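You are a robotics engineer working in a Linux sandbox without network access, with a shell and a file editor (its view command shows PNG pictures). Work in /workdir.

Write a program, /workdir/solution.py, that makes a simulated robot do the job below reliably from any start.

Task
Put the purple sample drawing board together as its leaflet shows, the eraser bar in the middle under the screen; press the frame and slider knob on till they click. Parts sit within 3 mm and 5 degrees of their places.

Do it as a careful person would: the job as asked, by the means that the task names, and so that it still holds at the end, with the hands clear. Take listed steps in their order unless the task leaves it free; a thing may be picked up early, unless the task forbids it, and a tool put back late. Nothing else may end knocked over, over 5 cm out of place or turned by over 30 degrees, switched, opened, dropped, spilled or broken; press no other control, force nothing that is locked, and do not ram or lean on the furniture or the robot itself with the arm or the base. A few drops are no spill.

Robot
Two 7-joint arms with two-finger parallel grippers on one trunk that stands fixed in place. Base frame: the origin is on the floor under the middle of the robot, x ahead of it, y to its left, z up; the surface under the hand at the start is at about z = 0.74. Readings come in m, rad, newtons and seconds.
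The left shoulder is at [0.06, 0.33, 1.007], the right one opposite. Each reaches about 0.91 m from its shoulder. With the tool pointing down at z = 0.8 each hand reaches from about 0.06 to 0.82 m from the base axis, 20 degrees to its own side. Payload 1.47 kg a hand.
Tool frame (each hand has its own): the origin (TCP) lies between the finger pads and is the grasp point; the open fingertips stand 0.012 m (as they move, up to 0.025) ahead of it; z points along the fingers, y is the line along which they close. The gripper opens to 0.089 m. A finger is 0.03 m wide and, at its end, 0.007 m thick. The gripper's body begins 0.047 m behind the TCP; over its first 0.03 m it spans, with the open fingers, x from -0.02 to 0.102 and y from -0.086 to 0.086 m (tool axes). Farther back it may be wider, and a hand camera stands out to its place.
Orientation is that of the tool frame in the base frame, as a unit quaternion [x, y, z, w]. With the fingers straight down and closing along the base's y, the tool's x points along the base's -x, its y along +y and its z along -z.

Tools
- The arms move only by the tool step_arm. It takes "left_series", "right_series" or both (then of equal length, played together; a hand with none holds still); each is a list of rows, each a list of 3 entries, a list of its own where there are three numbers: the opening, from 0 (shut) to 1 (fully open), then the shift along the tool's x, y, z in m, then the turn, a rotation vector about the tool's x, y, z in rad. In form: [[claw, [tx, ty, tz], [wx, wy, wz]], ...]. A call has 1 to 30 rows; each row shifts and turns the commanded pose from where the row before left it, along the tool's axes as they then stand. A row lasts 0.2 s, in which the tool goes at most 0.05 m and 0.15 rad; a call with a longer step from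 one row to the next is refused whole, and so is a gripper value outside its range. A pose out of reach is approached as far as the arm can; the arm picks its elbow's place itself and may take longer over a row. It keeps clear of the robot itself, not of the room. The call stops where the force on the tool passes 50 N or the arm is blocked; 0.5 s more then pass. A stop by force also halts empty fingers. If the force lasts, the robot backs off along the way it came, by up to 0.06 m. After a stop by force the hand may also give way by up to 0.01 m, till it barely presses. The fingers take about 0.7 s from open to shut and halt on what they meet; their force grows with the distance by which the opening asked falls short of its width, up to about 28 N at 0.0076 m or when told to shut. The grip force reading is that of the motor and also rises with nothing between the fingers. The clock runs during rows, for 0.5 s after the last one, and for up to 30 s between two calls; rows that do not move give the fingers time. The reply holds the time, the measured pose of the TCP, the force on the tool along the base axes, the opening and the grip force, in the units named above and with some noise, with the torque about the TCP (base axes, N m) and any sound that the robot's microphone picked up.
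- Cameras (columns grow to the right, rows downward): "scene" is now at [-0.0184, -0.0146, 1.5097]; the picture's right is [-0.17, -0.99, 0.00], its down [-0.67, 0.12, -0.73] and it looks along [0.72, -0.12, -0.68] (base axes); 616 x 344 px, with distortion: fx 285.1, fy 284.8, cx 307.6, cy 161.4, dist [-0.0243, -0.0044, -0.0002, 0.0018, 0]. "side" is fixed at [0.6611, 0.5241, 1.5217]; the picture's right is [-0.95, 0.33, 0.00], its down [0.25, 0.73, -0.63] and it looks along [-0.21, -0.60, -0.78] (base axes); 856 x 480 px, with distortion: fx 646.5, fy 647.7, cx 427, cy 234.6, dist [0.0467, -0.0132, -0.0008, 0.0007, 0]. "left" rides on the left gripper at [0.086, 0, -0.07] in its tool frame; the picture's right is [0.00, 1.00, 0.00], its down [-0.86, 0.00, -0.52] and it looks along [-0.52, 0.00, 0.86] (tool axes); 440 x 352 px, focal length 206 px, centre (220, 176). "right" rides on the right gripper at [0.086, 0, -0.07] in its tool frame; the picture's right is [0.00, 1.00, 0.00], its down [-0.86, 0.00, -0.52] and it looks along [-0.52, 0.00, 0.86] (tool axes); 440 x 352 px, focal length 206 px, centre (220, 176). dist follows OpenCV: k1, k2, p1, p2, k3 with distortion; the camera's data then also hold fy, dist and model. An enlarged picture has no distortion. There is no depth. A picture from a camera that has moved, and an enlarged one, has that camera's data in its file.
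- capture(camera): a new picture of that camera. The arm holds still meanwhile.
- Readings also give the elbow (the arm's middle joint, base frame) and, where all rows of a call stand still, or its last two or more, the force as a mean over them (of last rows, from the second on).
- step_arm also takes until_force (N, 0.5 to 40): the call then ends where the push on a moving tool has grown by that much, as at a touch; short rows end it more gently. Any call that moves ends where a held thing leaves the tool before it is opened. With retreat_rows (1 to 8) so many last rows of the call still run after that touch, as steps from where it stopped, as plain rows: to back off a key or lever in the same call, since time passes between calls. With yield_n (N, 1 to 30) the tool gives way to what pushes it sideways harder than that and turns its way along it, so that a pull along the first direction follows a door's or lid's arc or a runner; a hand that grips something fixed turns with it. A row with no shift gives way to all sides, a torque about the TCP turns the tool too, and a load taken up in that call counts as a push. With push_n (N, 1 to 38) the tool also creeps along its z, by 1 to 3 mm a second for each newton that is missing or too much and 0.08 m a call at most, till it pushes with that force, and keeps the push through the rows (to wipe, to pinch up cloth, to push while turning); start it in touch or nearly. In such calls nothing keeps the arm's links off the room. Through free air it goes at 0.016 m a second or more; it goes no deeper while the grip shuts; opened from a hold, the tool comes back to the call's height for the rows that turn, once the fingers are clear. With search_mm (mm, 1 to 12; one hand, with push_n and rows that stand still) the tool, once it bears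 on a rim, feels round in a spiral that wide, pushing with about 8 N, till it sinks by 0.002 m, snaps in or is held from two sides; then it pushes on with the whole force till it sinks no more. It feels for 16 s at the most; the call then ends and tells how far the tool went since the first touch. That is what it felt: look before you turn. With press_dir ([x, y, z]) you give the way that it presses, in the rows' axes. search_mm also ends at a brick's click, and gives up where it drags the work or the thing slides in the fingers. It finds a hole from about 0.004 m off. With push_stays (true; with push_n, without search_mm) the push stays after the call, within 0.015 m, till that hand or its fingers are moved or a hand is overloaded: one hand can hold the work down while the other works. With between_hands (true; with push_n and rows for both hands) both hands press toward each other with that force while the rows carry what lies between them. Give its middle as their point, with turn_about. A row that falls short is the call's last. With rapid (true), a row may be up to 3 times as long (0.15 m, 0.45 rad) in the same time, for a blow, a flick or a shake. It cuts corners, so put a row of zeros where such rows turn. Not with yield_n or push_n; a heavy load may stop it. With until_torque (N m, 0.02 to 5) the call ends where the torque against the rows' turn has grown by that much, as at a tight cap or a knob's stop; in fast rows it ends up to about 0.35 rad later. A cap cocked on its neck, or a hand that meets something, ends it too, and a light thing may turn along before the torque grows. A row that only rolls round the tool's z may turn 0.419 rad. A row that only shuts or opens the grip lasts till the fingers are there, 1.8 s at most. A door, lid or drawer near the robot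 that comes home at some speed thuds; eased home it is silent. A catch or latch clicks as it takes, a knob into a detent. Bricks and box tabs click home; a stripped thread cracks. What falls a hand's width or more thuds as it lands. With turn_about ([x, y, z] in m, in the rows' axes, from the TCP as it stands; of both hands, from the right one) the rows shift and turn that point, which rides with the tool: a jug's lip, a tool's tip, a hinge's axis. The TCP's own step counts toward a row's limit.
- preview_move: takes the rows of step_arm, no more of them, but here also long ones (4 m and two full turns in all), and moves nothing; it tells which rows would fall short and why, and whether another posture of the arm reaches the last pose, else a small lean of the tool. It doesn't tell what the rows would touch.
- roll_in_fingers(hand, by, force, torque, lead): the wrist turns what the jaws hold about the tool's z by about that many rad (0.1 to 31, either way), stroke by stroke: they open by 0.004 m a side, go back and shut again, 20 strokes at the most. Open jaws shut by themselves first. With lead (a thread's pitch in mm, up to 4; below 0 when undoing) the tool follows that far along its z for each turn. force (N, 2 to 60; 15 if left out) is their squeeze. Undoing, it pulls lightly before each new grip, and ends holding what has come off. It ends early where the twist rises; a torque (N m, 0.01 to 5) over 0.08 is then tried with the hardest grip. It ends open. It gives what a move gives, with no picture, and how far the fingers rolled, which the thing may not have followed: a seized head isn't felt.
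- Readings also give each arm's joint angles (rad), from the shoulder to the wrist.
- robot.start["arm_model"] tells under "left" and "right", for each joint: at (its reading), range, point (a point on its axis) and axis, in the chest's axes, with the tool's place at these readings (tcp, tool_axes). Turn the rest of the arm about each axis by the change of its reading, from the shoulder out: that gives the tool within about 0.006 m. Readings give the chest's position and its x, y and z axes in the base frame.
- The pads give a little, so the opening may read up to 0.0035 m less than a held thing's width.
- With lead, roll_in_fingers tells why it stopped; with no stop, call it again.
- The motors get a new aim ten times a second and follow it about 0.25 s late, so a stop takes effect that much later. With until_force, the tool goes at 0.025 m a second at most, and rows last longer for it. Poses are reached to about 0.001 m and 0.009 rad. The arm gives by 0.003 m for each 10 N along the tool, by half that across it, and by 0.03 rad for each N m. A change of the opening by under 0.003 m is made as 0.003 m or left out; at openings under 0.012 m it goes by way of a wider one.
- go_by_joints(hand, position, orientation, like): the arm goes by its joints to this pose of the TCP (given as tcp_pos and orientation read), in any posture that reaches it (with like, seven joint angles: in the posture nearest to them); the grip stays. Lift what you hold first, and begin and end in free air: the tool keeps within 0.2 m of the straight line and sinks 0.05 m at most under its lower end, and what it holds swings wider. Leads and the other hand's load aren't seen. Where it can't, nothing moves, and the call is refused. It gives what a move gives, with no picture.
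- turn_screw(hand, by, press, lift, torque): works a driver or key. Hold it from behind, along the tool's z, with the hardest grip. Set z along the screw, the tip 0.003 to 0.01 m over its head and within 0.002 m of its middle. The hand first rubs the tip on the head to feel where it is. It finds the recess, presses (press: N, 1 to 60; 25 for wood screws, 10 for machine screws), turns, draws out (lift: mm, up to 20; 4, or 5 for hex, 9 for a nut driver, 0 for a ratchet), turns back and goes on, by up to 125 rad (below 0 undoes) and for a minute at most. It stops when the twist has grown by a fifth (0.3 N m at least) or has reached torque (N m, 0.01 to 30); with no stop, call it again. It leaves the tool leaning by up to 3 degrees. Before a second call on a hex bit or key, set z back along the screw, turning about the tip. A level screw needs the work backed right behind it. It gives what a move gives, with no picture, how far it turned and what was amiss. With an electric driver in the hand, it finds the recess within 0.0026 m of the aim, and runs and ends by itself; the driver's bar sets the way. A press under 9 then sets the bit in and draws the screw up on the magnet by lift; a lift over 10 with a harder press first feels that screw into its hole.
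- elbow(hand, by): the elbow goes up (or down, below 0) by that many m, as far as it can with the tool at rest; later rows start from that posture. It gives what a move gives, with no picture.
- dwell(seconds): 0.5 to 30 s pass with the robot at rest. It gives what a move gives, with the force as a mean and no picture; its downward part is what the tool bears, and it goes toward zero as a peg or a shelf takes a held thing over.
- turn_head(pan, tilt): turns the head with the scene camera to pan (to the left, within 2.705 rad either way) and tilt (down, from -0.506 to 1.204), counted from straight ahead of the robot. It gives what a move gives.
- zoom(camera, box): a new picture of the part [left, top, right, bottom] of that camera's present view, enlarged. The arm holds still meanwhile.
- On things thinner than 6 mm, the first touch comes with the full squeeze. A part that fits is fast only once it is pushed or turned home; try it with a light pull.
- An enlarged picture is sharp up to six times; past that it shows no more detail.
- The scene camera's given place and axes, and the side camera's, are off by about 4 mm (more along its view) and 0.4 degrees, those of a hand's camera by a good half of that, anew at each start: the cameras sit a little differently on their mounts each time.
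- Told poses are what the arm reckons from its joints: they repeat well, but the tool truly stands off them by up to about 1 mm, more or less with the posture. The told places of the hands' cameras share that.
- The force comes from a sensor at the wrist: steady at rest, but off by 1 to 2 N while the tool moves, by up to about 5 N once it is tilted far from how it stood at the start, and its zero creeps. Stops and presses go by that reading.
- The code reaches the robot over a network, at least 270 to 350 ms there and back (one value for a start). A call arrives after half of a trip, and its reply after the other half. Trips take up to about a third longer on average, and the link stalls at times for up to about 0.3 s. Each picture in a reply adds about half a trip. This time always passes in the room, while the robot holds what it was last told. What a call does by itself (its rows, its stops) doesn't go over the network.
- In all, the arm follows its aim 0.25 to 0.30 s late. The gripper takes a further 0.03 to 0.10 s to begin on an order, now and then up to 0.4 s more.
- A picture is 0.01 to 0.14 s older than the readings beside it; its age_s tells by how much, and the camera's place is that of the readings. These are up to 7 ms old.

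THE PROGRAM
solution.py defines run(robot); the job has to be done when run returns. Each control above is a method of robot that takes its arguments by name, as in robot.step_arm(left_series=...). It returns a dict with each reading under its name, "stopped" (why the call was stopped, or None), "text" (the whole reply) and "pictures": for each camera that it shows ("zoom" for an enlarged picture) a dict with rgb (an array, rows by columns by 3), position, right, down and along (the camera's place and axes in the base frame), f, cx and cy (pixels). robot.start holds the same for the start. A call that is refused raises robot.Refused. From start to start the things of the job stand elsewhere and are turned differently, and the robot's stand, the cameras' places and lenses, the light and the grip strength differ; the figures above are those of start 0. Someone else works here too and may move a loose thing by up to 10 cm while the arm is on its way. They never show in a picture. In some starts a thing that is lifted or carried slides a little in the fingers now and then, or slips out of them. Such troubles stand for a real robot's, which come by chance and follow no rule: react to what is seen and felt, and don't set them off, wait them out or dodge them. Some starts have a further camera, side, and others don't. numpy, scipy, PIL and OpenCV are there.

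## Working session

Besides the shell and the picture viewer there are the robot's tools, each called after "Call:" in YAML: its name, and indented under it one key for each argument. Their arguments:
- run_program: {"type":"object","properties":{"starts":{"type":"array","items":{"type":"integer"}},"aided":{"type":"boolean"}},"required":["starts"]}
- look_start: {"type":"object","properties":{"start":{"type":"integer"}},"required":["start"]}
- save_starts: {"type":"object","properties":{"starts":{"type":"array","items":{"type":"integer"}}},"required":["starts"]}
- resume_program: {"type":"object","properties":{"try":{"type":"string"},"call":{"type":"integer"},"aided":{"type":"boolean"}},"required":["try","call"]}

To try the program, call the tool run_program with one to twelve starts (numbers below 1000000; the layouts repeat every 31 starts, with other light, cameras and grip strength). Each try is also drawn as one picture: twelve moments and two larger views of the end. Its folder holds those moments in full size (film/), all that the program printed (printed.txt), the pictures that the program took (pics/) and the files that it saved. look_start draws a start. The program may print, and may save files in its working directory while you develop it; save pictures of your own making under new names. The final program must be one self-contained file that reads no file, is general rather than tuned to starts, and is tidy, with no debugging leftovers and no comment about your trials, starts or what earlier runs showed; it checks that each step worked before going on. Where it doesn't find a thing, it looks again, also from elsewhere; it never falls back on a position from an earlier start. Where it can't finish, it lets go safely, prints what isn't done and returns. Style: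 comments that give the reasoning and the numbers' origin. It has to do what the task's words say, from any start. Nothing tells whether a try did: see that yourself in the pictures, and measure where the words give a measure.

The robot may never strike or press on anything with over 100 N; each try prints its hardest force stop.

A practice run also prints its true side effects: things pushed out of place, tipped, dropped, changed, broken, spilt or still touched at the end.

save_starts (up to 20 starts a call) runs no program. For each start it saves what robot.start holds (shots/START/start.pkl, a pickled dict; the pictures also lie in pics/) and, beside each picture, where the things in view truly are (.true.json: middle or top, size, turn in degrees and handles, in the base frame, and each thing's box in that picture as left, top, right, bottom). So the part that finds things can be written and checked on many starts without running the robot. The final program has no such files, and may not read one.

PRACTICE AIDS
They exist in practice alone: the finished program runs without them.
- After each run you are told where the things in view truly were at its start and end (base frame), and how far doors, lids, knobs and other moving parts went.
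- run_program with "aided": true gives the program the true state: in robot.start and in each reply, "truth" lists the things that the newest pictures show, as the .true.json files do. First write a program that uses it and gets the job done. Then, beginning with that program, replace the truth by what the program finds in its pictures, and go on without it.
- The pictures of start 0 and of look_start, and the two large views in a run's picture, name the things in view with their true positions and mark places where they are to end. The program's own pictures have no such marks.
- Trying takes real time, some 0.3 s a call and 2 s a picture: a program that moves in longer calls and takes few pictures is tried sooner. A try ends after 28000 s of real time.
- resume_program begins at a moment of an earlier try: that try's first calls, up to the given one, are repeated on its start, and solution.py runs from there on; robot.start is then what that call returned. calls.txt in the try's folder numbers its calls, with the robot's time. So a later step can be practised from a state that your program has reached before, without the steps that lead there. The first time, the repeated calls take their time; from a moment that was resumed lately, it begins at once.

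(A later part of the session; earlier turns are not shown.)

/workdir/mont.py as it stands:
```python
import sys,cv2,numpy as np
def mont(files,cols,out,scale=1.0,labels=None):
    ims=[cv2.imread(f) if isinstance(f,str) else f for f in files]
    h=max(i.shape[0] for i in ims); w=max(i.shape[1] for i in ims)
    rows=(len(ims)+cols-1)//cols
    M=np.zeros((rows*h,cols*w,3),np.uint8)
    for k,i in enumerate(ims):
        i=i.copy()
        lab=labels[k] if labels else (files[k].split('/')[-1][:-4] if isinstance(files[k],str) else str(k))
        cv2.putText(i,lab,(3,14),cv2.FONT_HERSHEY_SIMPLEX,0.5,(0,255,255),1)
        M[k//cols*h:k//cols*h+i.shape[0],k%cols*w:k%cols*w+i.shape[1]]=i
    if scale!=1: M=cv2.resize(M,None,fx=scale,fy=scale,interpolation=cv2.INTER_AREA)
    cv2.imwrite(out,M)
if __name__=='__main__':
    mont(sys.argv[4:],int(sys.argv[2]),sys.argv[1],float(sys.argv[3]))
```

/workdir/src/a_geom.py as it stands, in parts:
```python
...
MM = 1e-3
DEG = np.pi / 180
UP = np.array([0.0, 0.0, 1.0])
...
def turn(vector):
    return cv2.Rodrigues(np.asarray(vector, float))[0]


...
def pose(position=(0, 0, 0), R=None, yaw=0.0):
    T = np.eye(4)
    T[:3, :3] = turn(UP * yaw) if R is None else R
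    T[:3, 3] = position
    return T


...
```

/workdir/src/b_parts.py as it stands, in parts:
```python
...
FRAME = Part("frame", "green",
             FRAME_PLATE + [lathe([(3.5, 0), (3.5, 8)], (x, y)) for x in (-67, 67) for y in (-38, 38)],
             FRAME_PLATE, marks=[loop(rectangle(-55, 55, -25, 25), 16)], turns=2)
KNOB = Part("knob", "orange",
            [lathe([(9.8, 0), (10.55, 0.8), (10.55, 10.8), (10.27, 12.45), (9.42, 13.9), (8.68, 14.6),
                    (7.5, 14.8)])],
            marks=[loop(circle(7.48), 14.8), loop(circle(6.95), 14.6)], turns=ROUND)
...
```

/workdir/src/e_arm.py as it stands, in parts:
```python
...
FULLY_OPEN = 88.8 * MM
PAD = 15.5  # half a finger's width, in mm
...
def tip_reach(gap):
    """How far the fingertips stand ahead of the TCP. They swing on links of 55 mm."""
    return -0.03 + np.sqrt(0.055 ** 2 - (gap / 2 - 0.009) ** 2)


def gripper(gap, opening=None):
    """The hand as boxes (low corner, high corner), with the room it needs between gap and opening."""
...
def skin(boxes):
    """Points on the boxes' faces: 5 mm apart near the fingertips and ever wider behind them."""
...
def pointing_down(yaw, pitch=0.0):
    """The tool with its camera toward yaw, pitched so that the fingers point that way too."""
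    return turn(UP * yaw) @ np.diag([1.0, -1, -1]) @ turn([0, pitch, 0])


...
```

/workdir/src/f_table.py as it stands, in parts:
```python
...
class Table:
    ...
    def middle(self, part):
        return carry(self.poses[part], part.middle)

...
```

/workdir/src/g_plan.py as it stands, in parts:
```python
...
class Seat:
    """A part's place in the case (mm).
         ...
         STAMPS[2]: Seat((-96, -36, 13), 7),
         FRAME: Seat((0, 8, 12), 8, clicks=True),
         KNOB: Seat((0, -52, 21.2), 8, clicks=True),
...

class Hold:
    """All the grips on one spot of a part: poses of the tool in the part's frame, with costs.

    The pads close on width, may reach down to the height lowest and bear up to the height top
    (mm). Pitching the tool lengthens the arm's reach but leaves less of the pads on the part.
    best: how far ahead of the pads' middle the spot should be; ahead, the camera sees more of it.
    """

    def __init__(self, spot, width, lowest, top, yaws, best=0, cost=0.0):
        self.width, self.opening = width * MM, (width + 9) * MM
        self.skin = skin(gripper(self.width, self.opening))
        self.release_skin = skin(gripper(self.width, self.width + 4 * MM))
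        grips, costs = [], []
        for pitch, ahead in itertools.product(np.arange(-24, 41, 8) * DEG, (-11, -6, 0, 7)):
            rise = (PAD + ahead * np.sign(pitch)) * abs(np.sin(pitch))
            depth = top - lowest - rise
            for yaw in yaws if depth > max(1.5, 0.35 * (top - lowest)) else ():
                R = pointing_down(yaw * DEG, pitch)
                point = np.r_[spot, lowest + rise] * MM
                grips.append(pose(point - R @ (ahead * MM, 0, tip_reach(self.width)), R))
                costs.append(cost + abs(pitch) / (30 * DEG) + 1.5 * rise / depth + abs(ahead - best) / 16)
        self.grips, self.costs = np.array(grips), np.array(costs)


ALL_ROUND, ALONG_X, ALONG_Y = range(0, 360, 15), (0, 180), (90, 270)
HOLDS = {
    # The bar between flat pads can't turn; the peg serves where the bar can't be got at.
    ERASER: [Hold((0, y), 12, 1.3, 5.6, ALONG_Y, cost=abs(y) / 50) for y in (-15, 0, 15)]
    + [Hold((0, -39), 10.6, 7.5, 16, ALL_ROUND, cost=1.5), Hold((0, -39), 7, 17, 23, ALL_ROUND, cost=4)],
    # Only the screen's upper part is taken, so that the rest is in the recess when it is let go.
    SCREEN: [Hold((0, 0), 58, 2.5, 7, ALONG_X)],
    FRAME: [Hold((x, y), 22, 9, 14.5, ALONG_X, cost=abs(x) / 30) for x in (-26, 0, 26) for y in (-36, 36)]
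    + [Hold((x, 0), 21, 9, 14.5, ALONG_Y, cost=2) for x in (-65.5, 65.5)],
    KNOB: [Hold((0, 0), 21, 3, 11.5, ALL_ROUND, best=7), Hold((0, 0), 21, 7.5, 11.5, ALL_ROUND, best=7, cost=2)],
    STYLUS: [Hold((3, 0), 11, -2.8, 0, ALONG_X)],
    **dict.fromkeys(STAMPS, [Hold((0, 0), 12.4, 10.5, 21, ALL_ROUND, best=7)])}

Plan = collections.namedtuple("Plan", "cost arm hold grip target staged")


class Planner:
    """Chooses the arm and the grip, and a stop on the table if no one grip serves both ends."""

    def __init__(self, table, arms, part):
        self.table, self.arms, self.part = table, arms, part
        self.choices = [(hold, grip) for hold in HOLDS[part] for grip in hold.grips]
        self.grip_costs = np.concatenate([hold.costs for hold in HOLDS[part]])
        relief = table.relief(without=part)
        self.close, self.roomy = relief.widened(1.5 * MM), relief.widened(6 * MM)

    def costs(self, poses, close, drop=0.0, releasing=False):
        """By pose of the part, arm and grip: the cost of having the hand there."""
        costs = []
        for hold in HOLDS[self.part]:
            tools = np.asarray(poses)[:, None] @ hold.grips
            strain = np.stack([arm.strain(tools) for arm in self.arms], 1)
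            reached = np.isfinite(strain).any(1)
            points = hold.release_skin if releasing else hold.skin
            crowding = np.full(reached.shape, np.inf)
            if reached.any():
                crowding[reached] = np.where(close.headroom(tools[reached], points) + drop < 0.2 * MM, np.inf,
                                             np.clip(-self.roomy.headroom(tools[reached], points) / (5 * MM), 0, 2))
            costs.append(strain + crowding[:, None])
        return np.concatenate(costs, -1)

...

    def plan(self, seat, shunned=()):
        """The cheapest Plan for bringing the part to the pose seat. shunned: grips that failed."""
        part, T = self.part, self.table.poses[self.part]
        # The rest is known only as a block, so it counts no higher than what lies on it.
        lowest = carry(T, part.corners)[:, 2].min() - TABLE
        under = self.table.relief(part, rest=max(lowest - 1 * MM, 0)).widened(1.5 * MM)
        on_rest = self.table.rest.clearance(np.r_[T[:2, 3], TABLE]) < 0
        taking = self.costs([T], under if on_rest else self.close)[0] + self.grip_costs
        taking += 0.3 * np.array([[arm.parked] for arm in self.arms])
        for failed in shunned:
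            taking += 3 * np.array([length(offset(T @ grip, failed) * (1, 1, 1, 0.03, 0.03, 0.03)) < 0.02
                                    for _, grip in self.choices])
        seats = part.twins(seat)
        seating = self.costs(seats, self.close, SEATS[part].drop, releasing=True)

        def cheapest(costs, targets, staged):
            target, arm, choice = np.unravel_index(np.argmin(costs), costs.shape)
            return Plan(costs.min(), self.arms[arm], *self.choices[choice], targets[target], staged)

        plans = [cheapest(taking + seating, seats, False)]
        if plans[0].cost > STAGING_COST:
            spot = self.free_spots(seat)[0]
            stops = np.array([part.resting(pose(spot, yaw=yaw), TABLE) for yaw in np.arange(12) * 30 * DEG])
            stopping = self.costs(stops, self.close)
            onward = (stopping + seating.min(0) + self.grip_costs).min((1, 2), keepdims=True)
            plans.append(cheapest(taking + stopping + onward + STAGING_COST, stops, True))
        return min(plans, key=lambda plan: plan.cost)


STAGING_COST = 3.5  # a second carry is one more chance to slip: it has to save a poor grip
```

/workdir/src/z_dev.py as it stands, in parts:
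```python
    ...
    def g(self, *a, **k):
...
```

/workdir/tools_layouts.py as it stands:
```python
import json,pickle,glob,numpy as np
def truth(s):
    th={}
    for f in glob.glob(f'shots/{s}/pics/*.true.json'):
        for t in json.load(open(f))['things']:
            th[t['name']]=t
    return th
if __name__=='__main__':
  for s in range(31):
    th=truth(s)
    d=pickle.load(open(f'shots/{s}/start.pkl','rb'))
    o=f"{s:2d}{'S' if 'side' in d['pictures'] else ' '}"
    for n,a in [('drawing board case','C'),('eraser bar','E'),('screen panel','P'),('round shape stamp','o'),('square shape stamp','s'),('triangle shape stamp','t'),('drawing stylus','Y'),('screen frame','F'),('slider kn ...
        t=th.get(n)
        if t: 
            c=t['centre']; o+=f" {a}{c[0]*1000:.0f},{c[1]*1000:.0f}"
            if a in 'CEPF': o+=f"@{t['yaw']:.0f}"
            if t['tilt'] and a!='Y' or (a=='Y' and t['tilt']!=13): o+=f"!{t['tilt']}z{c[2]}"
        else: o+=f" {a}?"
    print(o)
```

```bash
cd /workdir
cat t_plan.py; python3 tools_layouts.py | cut -c1-200 | head -34; python3 mont.py tmp/m.jpg 2 0.9 shots/12/pics/000_side.png shots/25/pics/000_side.png shots/19/pics/000_side.png shots/26/pics/000_side.png || ls shots/12 shots/12/pics
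```

```text
import pickle,time,sys,json
for f in ('a_geom','b_parts','c_vision','d_fit','e_arm','f_table','g_plan'): exec(open(f'src/{f}.py').read())
from tools_layouts import truth
names={'drawing board case':CASE,'eraser bar':ERASER,'screen panel':SCREEN,'triangle shape stamp':STAMPS[0],'square shape stamp':STAMPS[1],'round shape stamp':STAMPS[2],'screen frame':FRAME,'slider knob':KNOB,'drawing stylus':STYLUS}
class R:
    Refused=Exception
for s in map(int,sys.argv[1:]):
    R.start=pickle.load(open(f'shots/{s}/start.pkl','rb')); L=Link(R); arms=[Arm(L,'left'),Arm(L,'right')]
    th=truth(s); tb=Table(); t=time.time()
    for n,p in names.items():
        c=np.array(th[n]['centre']); T=pose(yaw=th[n]['yaw']*DEG); tb.poses[p]=shifted(T,c-carry(T,p.middle))
        if p not in(ERASER,SCREEN,STYLUS) or c[2]<.754: tb.poses[p][2,3]=TABLE
    r=th.get('parts rest')
    if r: tb.rest.fill(carry(pose(r['centre'],yaw=r['yaw']*DEG),at_height(rectangle(-62,62,-115,115),0)*MM),.02)
    o=f'{s:2d}'
    for p in PARTS:
        seat=tb.poses[CASE]@SEATS[p].T
        for k in range(2):
            pl=Planner(tb,arms,p).plan(seat)
            g=pl.grip; pitch=np.degrees(np.arcsin(g[2,0]))
            o+=f" {p.name[:3]}:{pl.arm.side[0]}{HOLDS[p].index(pl.hold)},{pitch:.0f},{pl.cost:.1f}{'>' if pl.staged else ''}"
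            tb.poses[p]=pl.target
            if not pl.staged: break
    print(o,round(time.time()-t))
 0S C607,-90@-90 E501,92@170 P726,113@-91 o740,9 s509,221 t480,-154 Y565,115 F534,-290@-176 K743,-260
 1S C604,70@-87 E790,341@17 P720,280@-90 o430,156 s439,285 t749,145 Y559,280 F631,-172@-112 K722,2
 2S C549,-37@-177 E645,100@-89 P692,221@-101 o723,-89 s710,-21 t721,54 Y534,253 F677,-221@-128 K567,93
 3S C608,-8@-97 E606,306@-10!7z0.758 P707,214@-96 o737,42 s748,-200 t724,-156 Y547,229 F627,-258@-13 K754,-109
 4S C497,-114@-45 E705,0@1 P694,167@-82 o736,-112 s679,-113 t707,-190 Y534,143 F508,-418@-102 K766,-35
 5S C607,-90@-90 E501,4@178 P723,167@-87 o832,189 s667,63 t740,-73 Y562,159 F613,-359@-55 K747,-228
 6S C607,10@-90 E479,169@-20 P720,230@-90 o699,-175 s716,-46 t742,14 Y559,230 F501,-234@-93 K648,-308
 7S C527,36@-169 E379,257@133 P605,297@-81 o714,-183 s731,60 t726,-27 Y446,271 F576,-178@-35 K755,-128
 8S C494,-39@13 E622,208@-7!15z0.763 P722,166@-84 o748,39 s732,-50 t454,92 Y562,151 F690,-295@23 K712,-99
 9S C523,-64@175 E565,249@171!15z0.767 P676,197@-97 o617,-180 s643,84 t708,-68 Y515,216 F581,-337@-60 K738,-135
10S C589,-64@-90 E638,144@-13 P699,149@-98 o694,-41 s487,-78 t745,5 Y539,171 F643,-323@-56 K711,-127
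11S C529,-16@164 E483,168@-28 P728,258@-88 o750,-48 s695,101 t745,77 Y567,251 F618,-334@89 K679,-222
12S C578,-106@39 E642,151@-5!11z0.768 P754,120@-95 o742,-274 s523,55 t740,-324 Y594,134 F589,-317@9 K811,-272
13S C508,-10@149 E613,177@162!15z0.766 P693,222@-88 o681,-66 s710,117 t490,328 Y531,217 F564,-308@79 K642,-184
14S C536,-62@83 E426,243@138 P652,195@-90 o744,-225 s701,26 t696,-20 Y491,195 F711,-370@-104 K654,-75
15S C607,10@-90 E601,251@-4 P659,251@-91 o729,-43 s723,160 t757,49 Y498,252 F545,-224@99 K486,0
16S C607,-40@-90 E459,165@35 P722,170@-100 o740,-91 s730,-180 t620,-190 Y564,199 F566,-310@136 K717,32
17S C471,-9@174 E588,275@-75 P720,180@-90 o594,-162 s440,103 t679,3 Y559,180 F618,-249@171 K667,-132
18S C552,65@-5 E637,390@157!15z0.768 P719,358@-89 o825,368 s501,242 t740,40 Y558,354 F599,-167@132 K692,217
19S C684,-12@179 E579,171@103 P765,285@-94 o522,96 s707,168 t463,101 Y604,297 F645,-201@-18 K801,-129
20S C616,82@0 E695,327@4!12z0.761 P767,267@-85 o728,-60 s447,288 t799,51 Y606,253 F619,-126@-177 K699,-251
21S C607,110@-90 E626,345@-6 P716,336@-96 o757,212 s757,125 t472,136 Y555,353 F511,-140@-172 K674,-59
22S C628,88@1 E498,359@-118 P727,309@-95 o815,-82 s768,-82 t696,-179 Y567,323 F639,-80@10 K622,-255
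23S C607,10@-90 E485,130@4 P711,247@-82 o739,-115 s648,-233 t710,-59 Y551,225 F511,-234@73 K723,17
24S C520,13@179 E484,286@-40 P723,281@-88 o675,129 s611,150 t731,-72 Y562,277 F548,-174@-156 K688,23
25S C553,-63@167 E514,181@178 P764,184@-97 o746,-40 s718,-173 t723,-95 Y604,204 F755,-321@-96 K709,84
26S C659,-79@85 E674,179@-9!11z0.769 P746,147@-96 o851,206 s568,-256 t517,114 Y586,163 F624,-386@-99 K796,-56
27S C519,83@-150 E657,344@-23!10z0.767 P746,352@-73 o738,35 s728,103 t418,245 Y592,305 F621,-123@-6 K782,49
28S C679,26@-92 E675,278@161 P746,293@-95 o787,-13 s768,178 t798,113 Y586,307 F550,-224@-61 K605,185
29S C500,-136@-179 E577,77@-11!13z0.762 P638,159@-72 o670,-186 s481,-4 t657,-51 Y485,109 F643,-409@-112 K558,-30
30S C607,-90@-90 E621,205@85 P723,131@-84 o735,-122 s726,-204 t468,-78 Y563,114 F584,-340@130 K712,7
```

View /workdir/tmp/m.jpg

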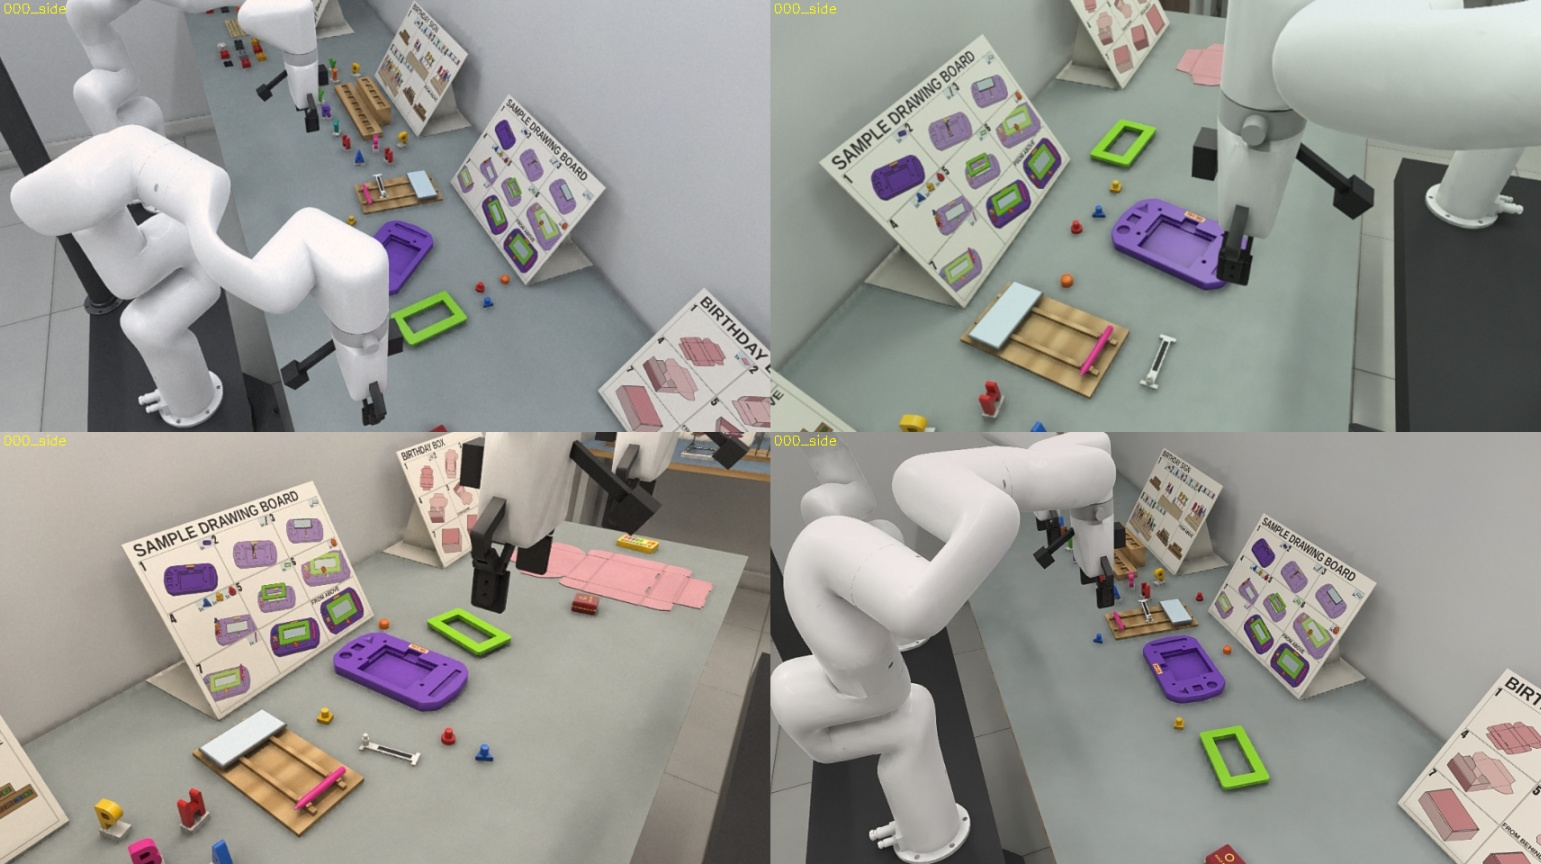

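```bash
cd /workdir && python3 - <<'EOF'
p='src/g_plan.py'; s=open(p).read()
old=s[s.index("class Hold:"):s.index("ALL_ROUND, ALONG_X")]
new='''class Hold:
    """All the grips on one spot of a part: poses of the tool in the part's frame, with costs.

    The pads close on width, may reach down to the height lowest and bear up to the height top
    (mm). Pitching or rolling the tool lengthens the arm's reach but leaves less of the pads on the
    part. best: how far ahead of the pads' middle the spot should be; ahead, the camera sees more.
    """

    def __init__(self, spot, width, lowest, top, yaws, best=0, cost=0.0, rolls=(0,)):
        self.width, self.opening = width * MM, (width + 9) * MM
        self.skin = skin(gripper(self.width, self.opening))
        self.release_skin = skin(gripper(self.width, self.width + 4 * MM))
        grips, costs = [], []
        for pitch, roll, ahead in itertools.product(PITCHES, np.array(rolls) * DEG, (-11, -6, 0, 7)):
            rise = (PAD + ahead * np.sign(pitch)) * abs(np.sin(pitch))
            depth = top - lowest - rise
            for yaw in yaws if depth > max(1.5, 0.35 * (top - lowest)) else ():
                R = pointing_down(yaw * DEG, pitch) @ turn([roll, 0, 0])
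                point = np.r_[spot, lowest + rise - 0.2 * width * abs(roll)] * MM
                grips.append(pose(point - R @ (ahead * MM, 0, tip_reach(self.width)), R))
                costs.append(cost + abs(pitch) / (30 * DEG) + abs(roll) / (2 * DEG)
                             + 1.5 * rise / depth + abs(ahead - best) / 16)
        self.grips, self.costs = np.array(grips), np.array(costs)


class Push:
    """Tool poses in which the fingertips, gap apart, bear on a part's top, evenly about its middle."""

    def __init__(self, gap, top, yaws):
        self.opening, self.skin = gap, skin(gripper(gap))
        grips, costs = [], []
        for pitch, yaw in itertools.product(PITCHES, yaws):
            R = pointing_down(yaw * DEG, pitch)
            lowest = (-PAD * MM * np.sign(pitch), 0, tip_reach(gap))
            grips.append(pose(UP * top * MM - R @ lowest, R))
            costs.append(abs(pitch) / (30 * DEG) + 0.5 * bool(pitch))
        self.grips, self.costs = np.array(grips), np.array(costs)


PITCHES = np.arange(-24, 41, 8) * DEG
'''
s=s.replace(old,new)
s=s.replace("Hold((0, 0), 58, 2.5, 7, ALONG_X)]","Hold((0, 0), 58, 2.8, 7, ALONG_X, rolls=(0, -1.5, 1.5, -3, 3, -4, 4))]")
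s=s.replace('''
Plan = collections''','''
# Half-open fingers splay under a push, so they are used shut or wide open. Wide open they bear
# on the frame's two long walls if they stand at a slant to it.
PUSHES = {FRAME: [Push(FULLY_OPEN, 16, [a + b for a in ALONG_X for b in (-45, -35, -25, 25, 35, 45)])],
          KNOB: [Push(0, 14.8, ALL_ROUND)]}

Plan = collections''')
s=s.replace('''    def __init__(self, table, arms, part):
        self.table, self.arms, self.part = table, arms, part
        self.choices = [(hold, grip) for hold in HOLDS[part] for grip in hold.grips]
        self.grip_costs = np.concatenate([hold.costs for hold in HOLDS[part]])
''','''    def __init__(self, table, arms, part, holds=HOLDS):
        self.table, self.arms, self.part, self.holds = table, arms, part, holds[part]
        self.choices = [(hold, grip) for hold in self.holds for grip in hold.grips]
        self.grip_costs = (np.concatenate([hold.costs for hold in self.holds])
                           + 0.3 * np.array([[arm.parked] for arm in arms]))
''')
s=s.replace("        for hold in HOLDS[self.part]:\n","        for hold in self.holds:\n")
s=s.replace("        taking += 0.3 * np.array([[arm.parked] for arm in self.arms])\n","")
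s=s.replace('''
        def cheapest(costs, targets, staged):
            target, arm, choice = np.unravel_index(np.argmin(costs), costs.shape)
            return Plan(costs.min(), self.arms[arm], *self.choices[choice], targets[target], staged)

        plans = [cheapest(''','''        plans = [self.cheapest(''')
s=s.replace("plans.append(cheapest(","plans.append(self.cheapest(")
s=s.replace('''    def plan(self, seat, shunned=()):''','''    def cheapest(self, costs, targets, staged=False):
        target, arm, choice = np.unravel_index(np.argmin(costs), costs.shape)
        return Plan(costs.min(), self.arms[arm], *self.choices[choice], targets[target], staged)

    def in_place(self):
        """The cheapest Plan for getting at the part where it is."""
        poses = [self.table.poses[self.part]]
        return self.cheapest(self.costs(poses, self.close) + self.grip_costs, poses)

    def plan(self, seat, shunned=()):''')
s=s.replace("FRAME: Seat((0, 8, 12), 8, clicks=True)","FRAME: Seat((0, 8, 12.8), 7.2, clicks=True)")
s=s.replace('''"Plan", "cost arm hold grip target staged")
''','''"Plan", "cost arm hold grip target staged")
STAGING_COST = 3.5  # a second carry is one more chance to slip: it has to save a poor grip
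''').replace('''

STAGING_COST = 3.5  # a second carry is one more chance to slip: it has to save a poor grip
''' ,'\n') if False else s
open(p,'w').write(s)
s=open('t_plan.py').read()
s=s.replace("{pitch:.0f},{pl.cost","{pitch:.0f}/{np.degrees(np.arcsin(g[2,1])):.0f},{pl.cost")
s=s.replace("    print(o,","""        if p in PUSHES:
            pl=Planner(tb,arms,p,PUSHES).in_place(); o+=f"(P{pl.arm.side[0]}{np.degrees(np.arcsin(pl.grip[2,0])):.0f},{pl.cost:.1f})"
    print(o,""")
open('t_plan.py','w').write(s)
EOF
python3 t_plan.py 12 25 19 20 26 28 1 5
```

```text
12 era:l2,0/0,0.3 scr:l0,16/-3,4.7 tri:r0,0/0,0.0 squ:l0,0/0,0.0 rou:r0,0/0,0.0 fra:r3,0/0,0.0(Pl0,0.0) kno:r0,24/0,2.4(Pr0,0.0) sty:l0,0/0,3.7 8
25 era:l1,0/0,0.0 scr:l0,0/3,5.0 tri:r0,0/0,0.8 squ:r0,0/0,0.0 rou:r0,16/0,1.9 fra:r2,0/0,0.5(Pl0,0.0) kno:l0,0/0,1.3(Pl0,0.0) sty:l0,0/0,2.4 8
19 era:r1,16/0,1.9 scr:l0,8/1,4.0 tri:r0,24/0,2.3 squ:l0,32/0,2.6 rou:l0,32/0,2.6 fra:r2,0/0,0.1(Pr8,0.8) kno:r0,24/0,2.4(Pl0,0.4) sty:l0,0/0,2.1 4
20 era:l2,0/0,0.8 scr:l0,16/0,3.3 tri:l0,32/0,2.6 squ:l0,0/0,0.0 rou:r0,8/0,0.9 fra:r5,0/0,0.9(Pl0,0.0) kno:r0,0/0,0.9(Pl0,0.0) sty:l0,0/0,3.8 9
26 era:l1,16/0,2.3 scr:l0,16/0,3.8 tri:r0,0/0,0.0 squ:r0,0/0,0.0 rou:l0,32/0,2.9 fra:r2,0/0,0.0(Pr0,0.0) kno:r0,24/0,2.9(Pr8,0.8) sty:l0,0/0,3.0 6
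28 era:l1,0/0,0.8 scr:l0,0/0,2.4 tri:l0,24/0,2.3 squ:l0,8/0,1.0 rou:r0,32/0,2.6 fra:r1,0/0,1.0(Pl8,0.8) kno:l0,0/0,0.9(Pl0,0.0) sty:l0,16/0,5.0 6
 1 era:l4,16/0,5.7 scr:l0,0/0,1.2 tri:l0,8/0,0.9 squ:l0,0/0,0.0 rou:l0,0/0,0.0 fra:r0,0/0,0.9(Pl0,0.0) kno:l0,8/0,1.9(Pl0,0.0) sty:l0,0/0,2.4 8
 5 era:l1,0/0,0.0 scr:l0,8/0,1.9 tri:r0,8/0,1.0 squ:l0,0/0,0.0 rou:l0,32/0,2.6 fra:r2,0/0,0.0(Pr0,0.0) kno:r0,8/0,1.2(Pl0,0.0) sty:r0,0/0,4.8 5
```

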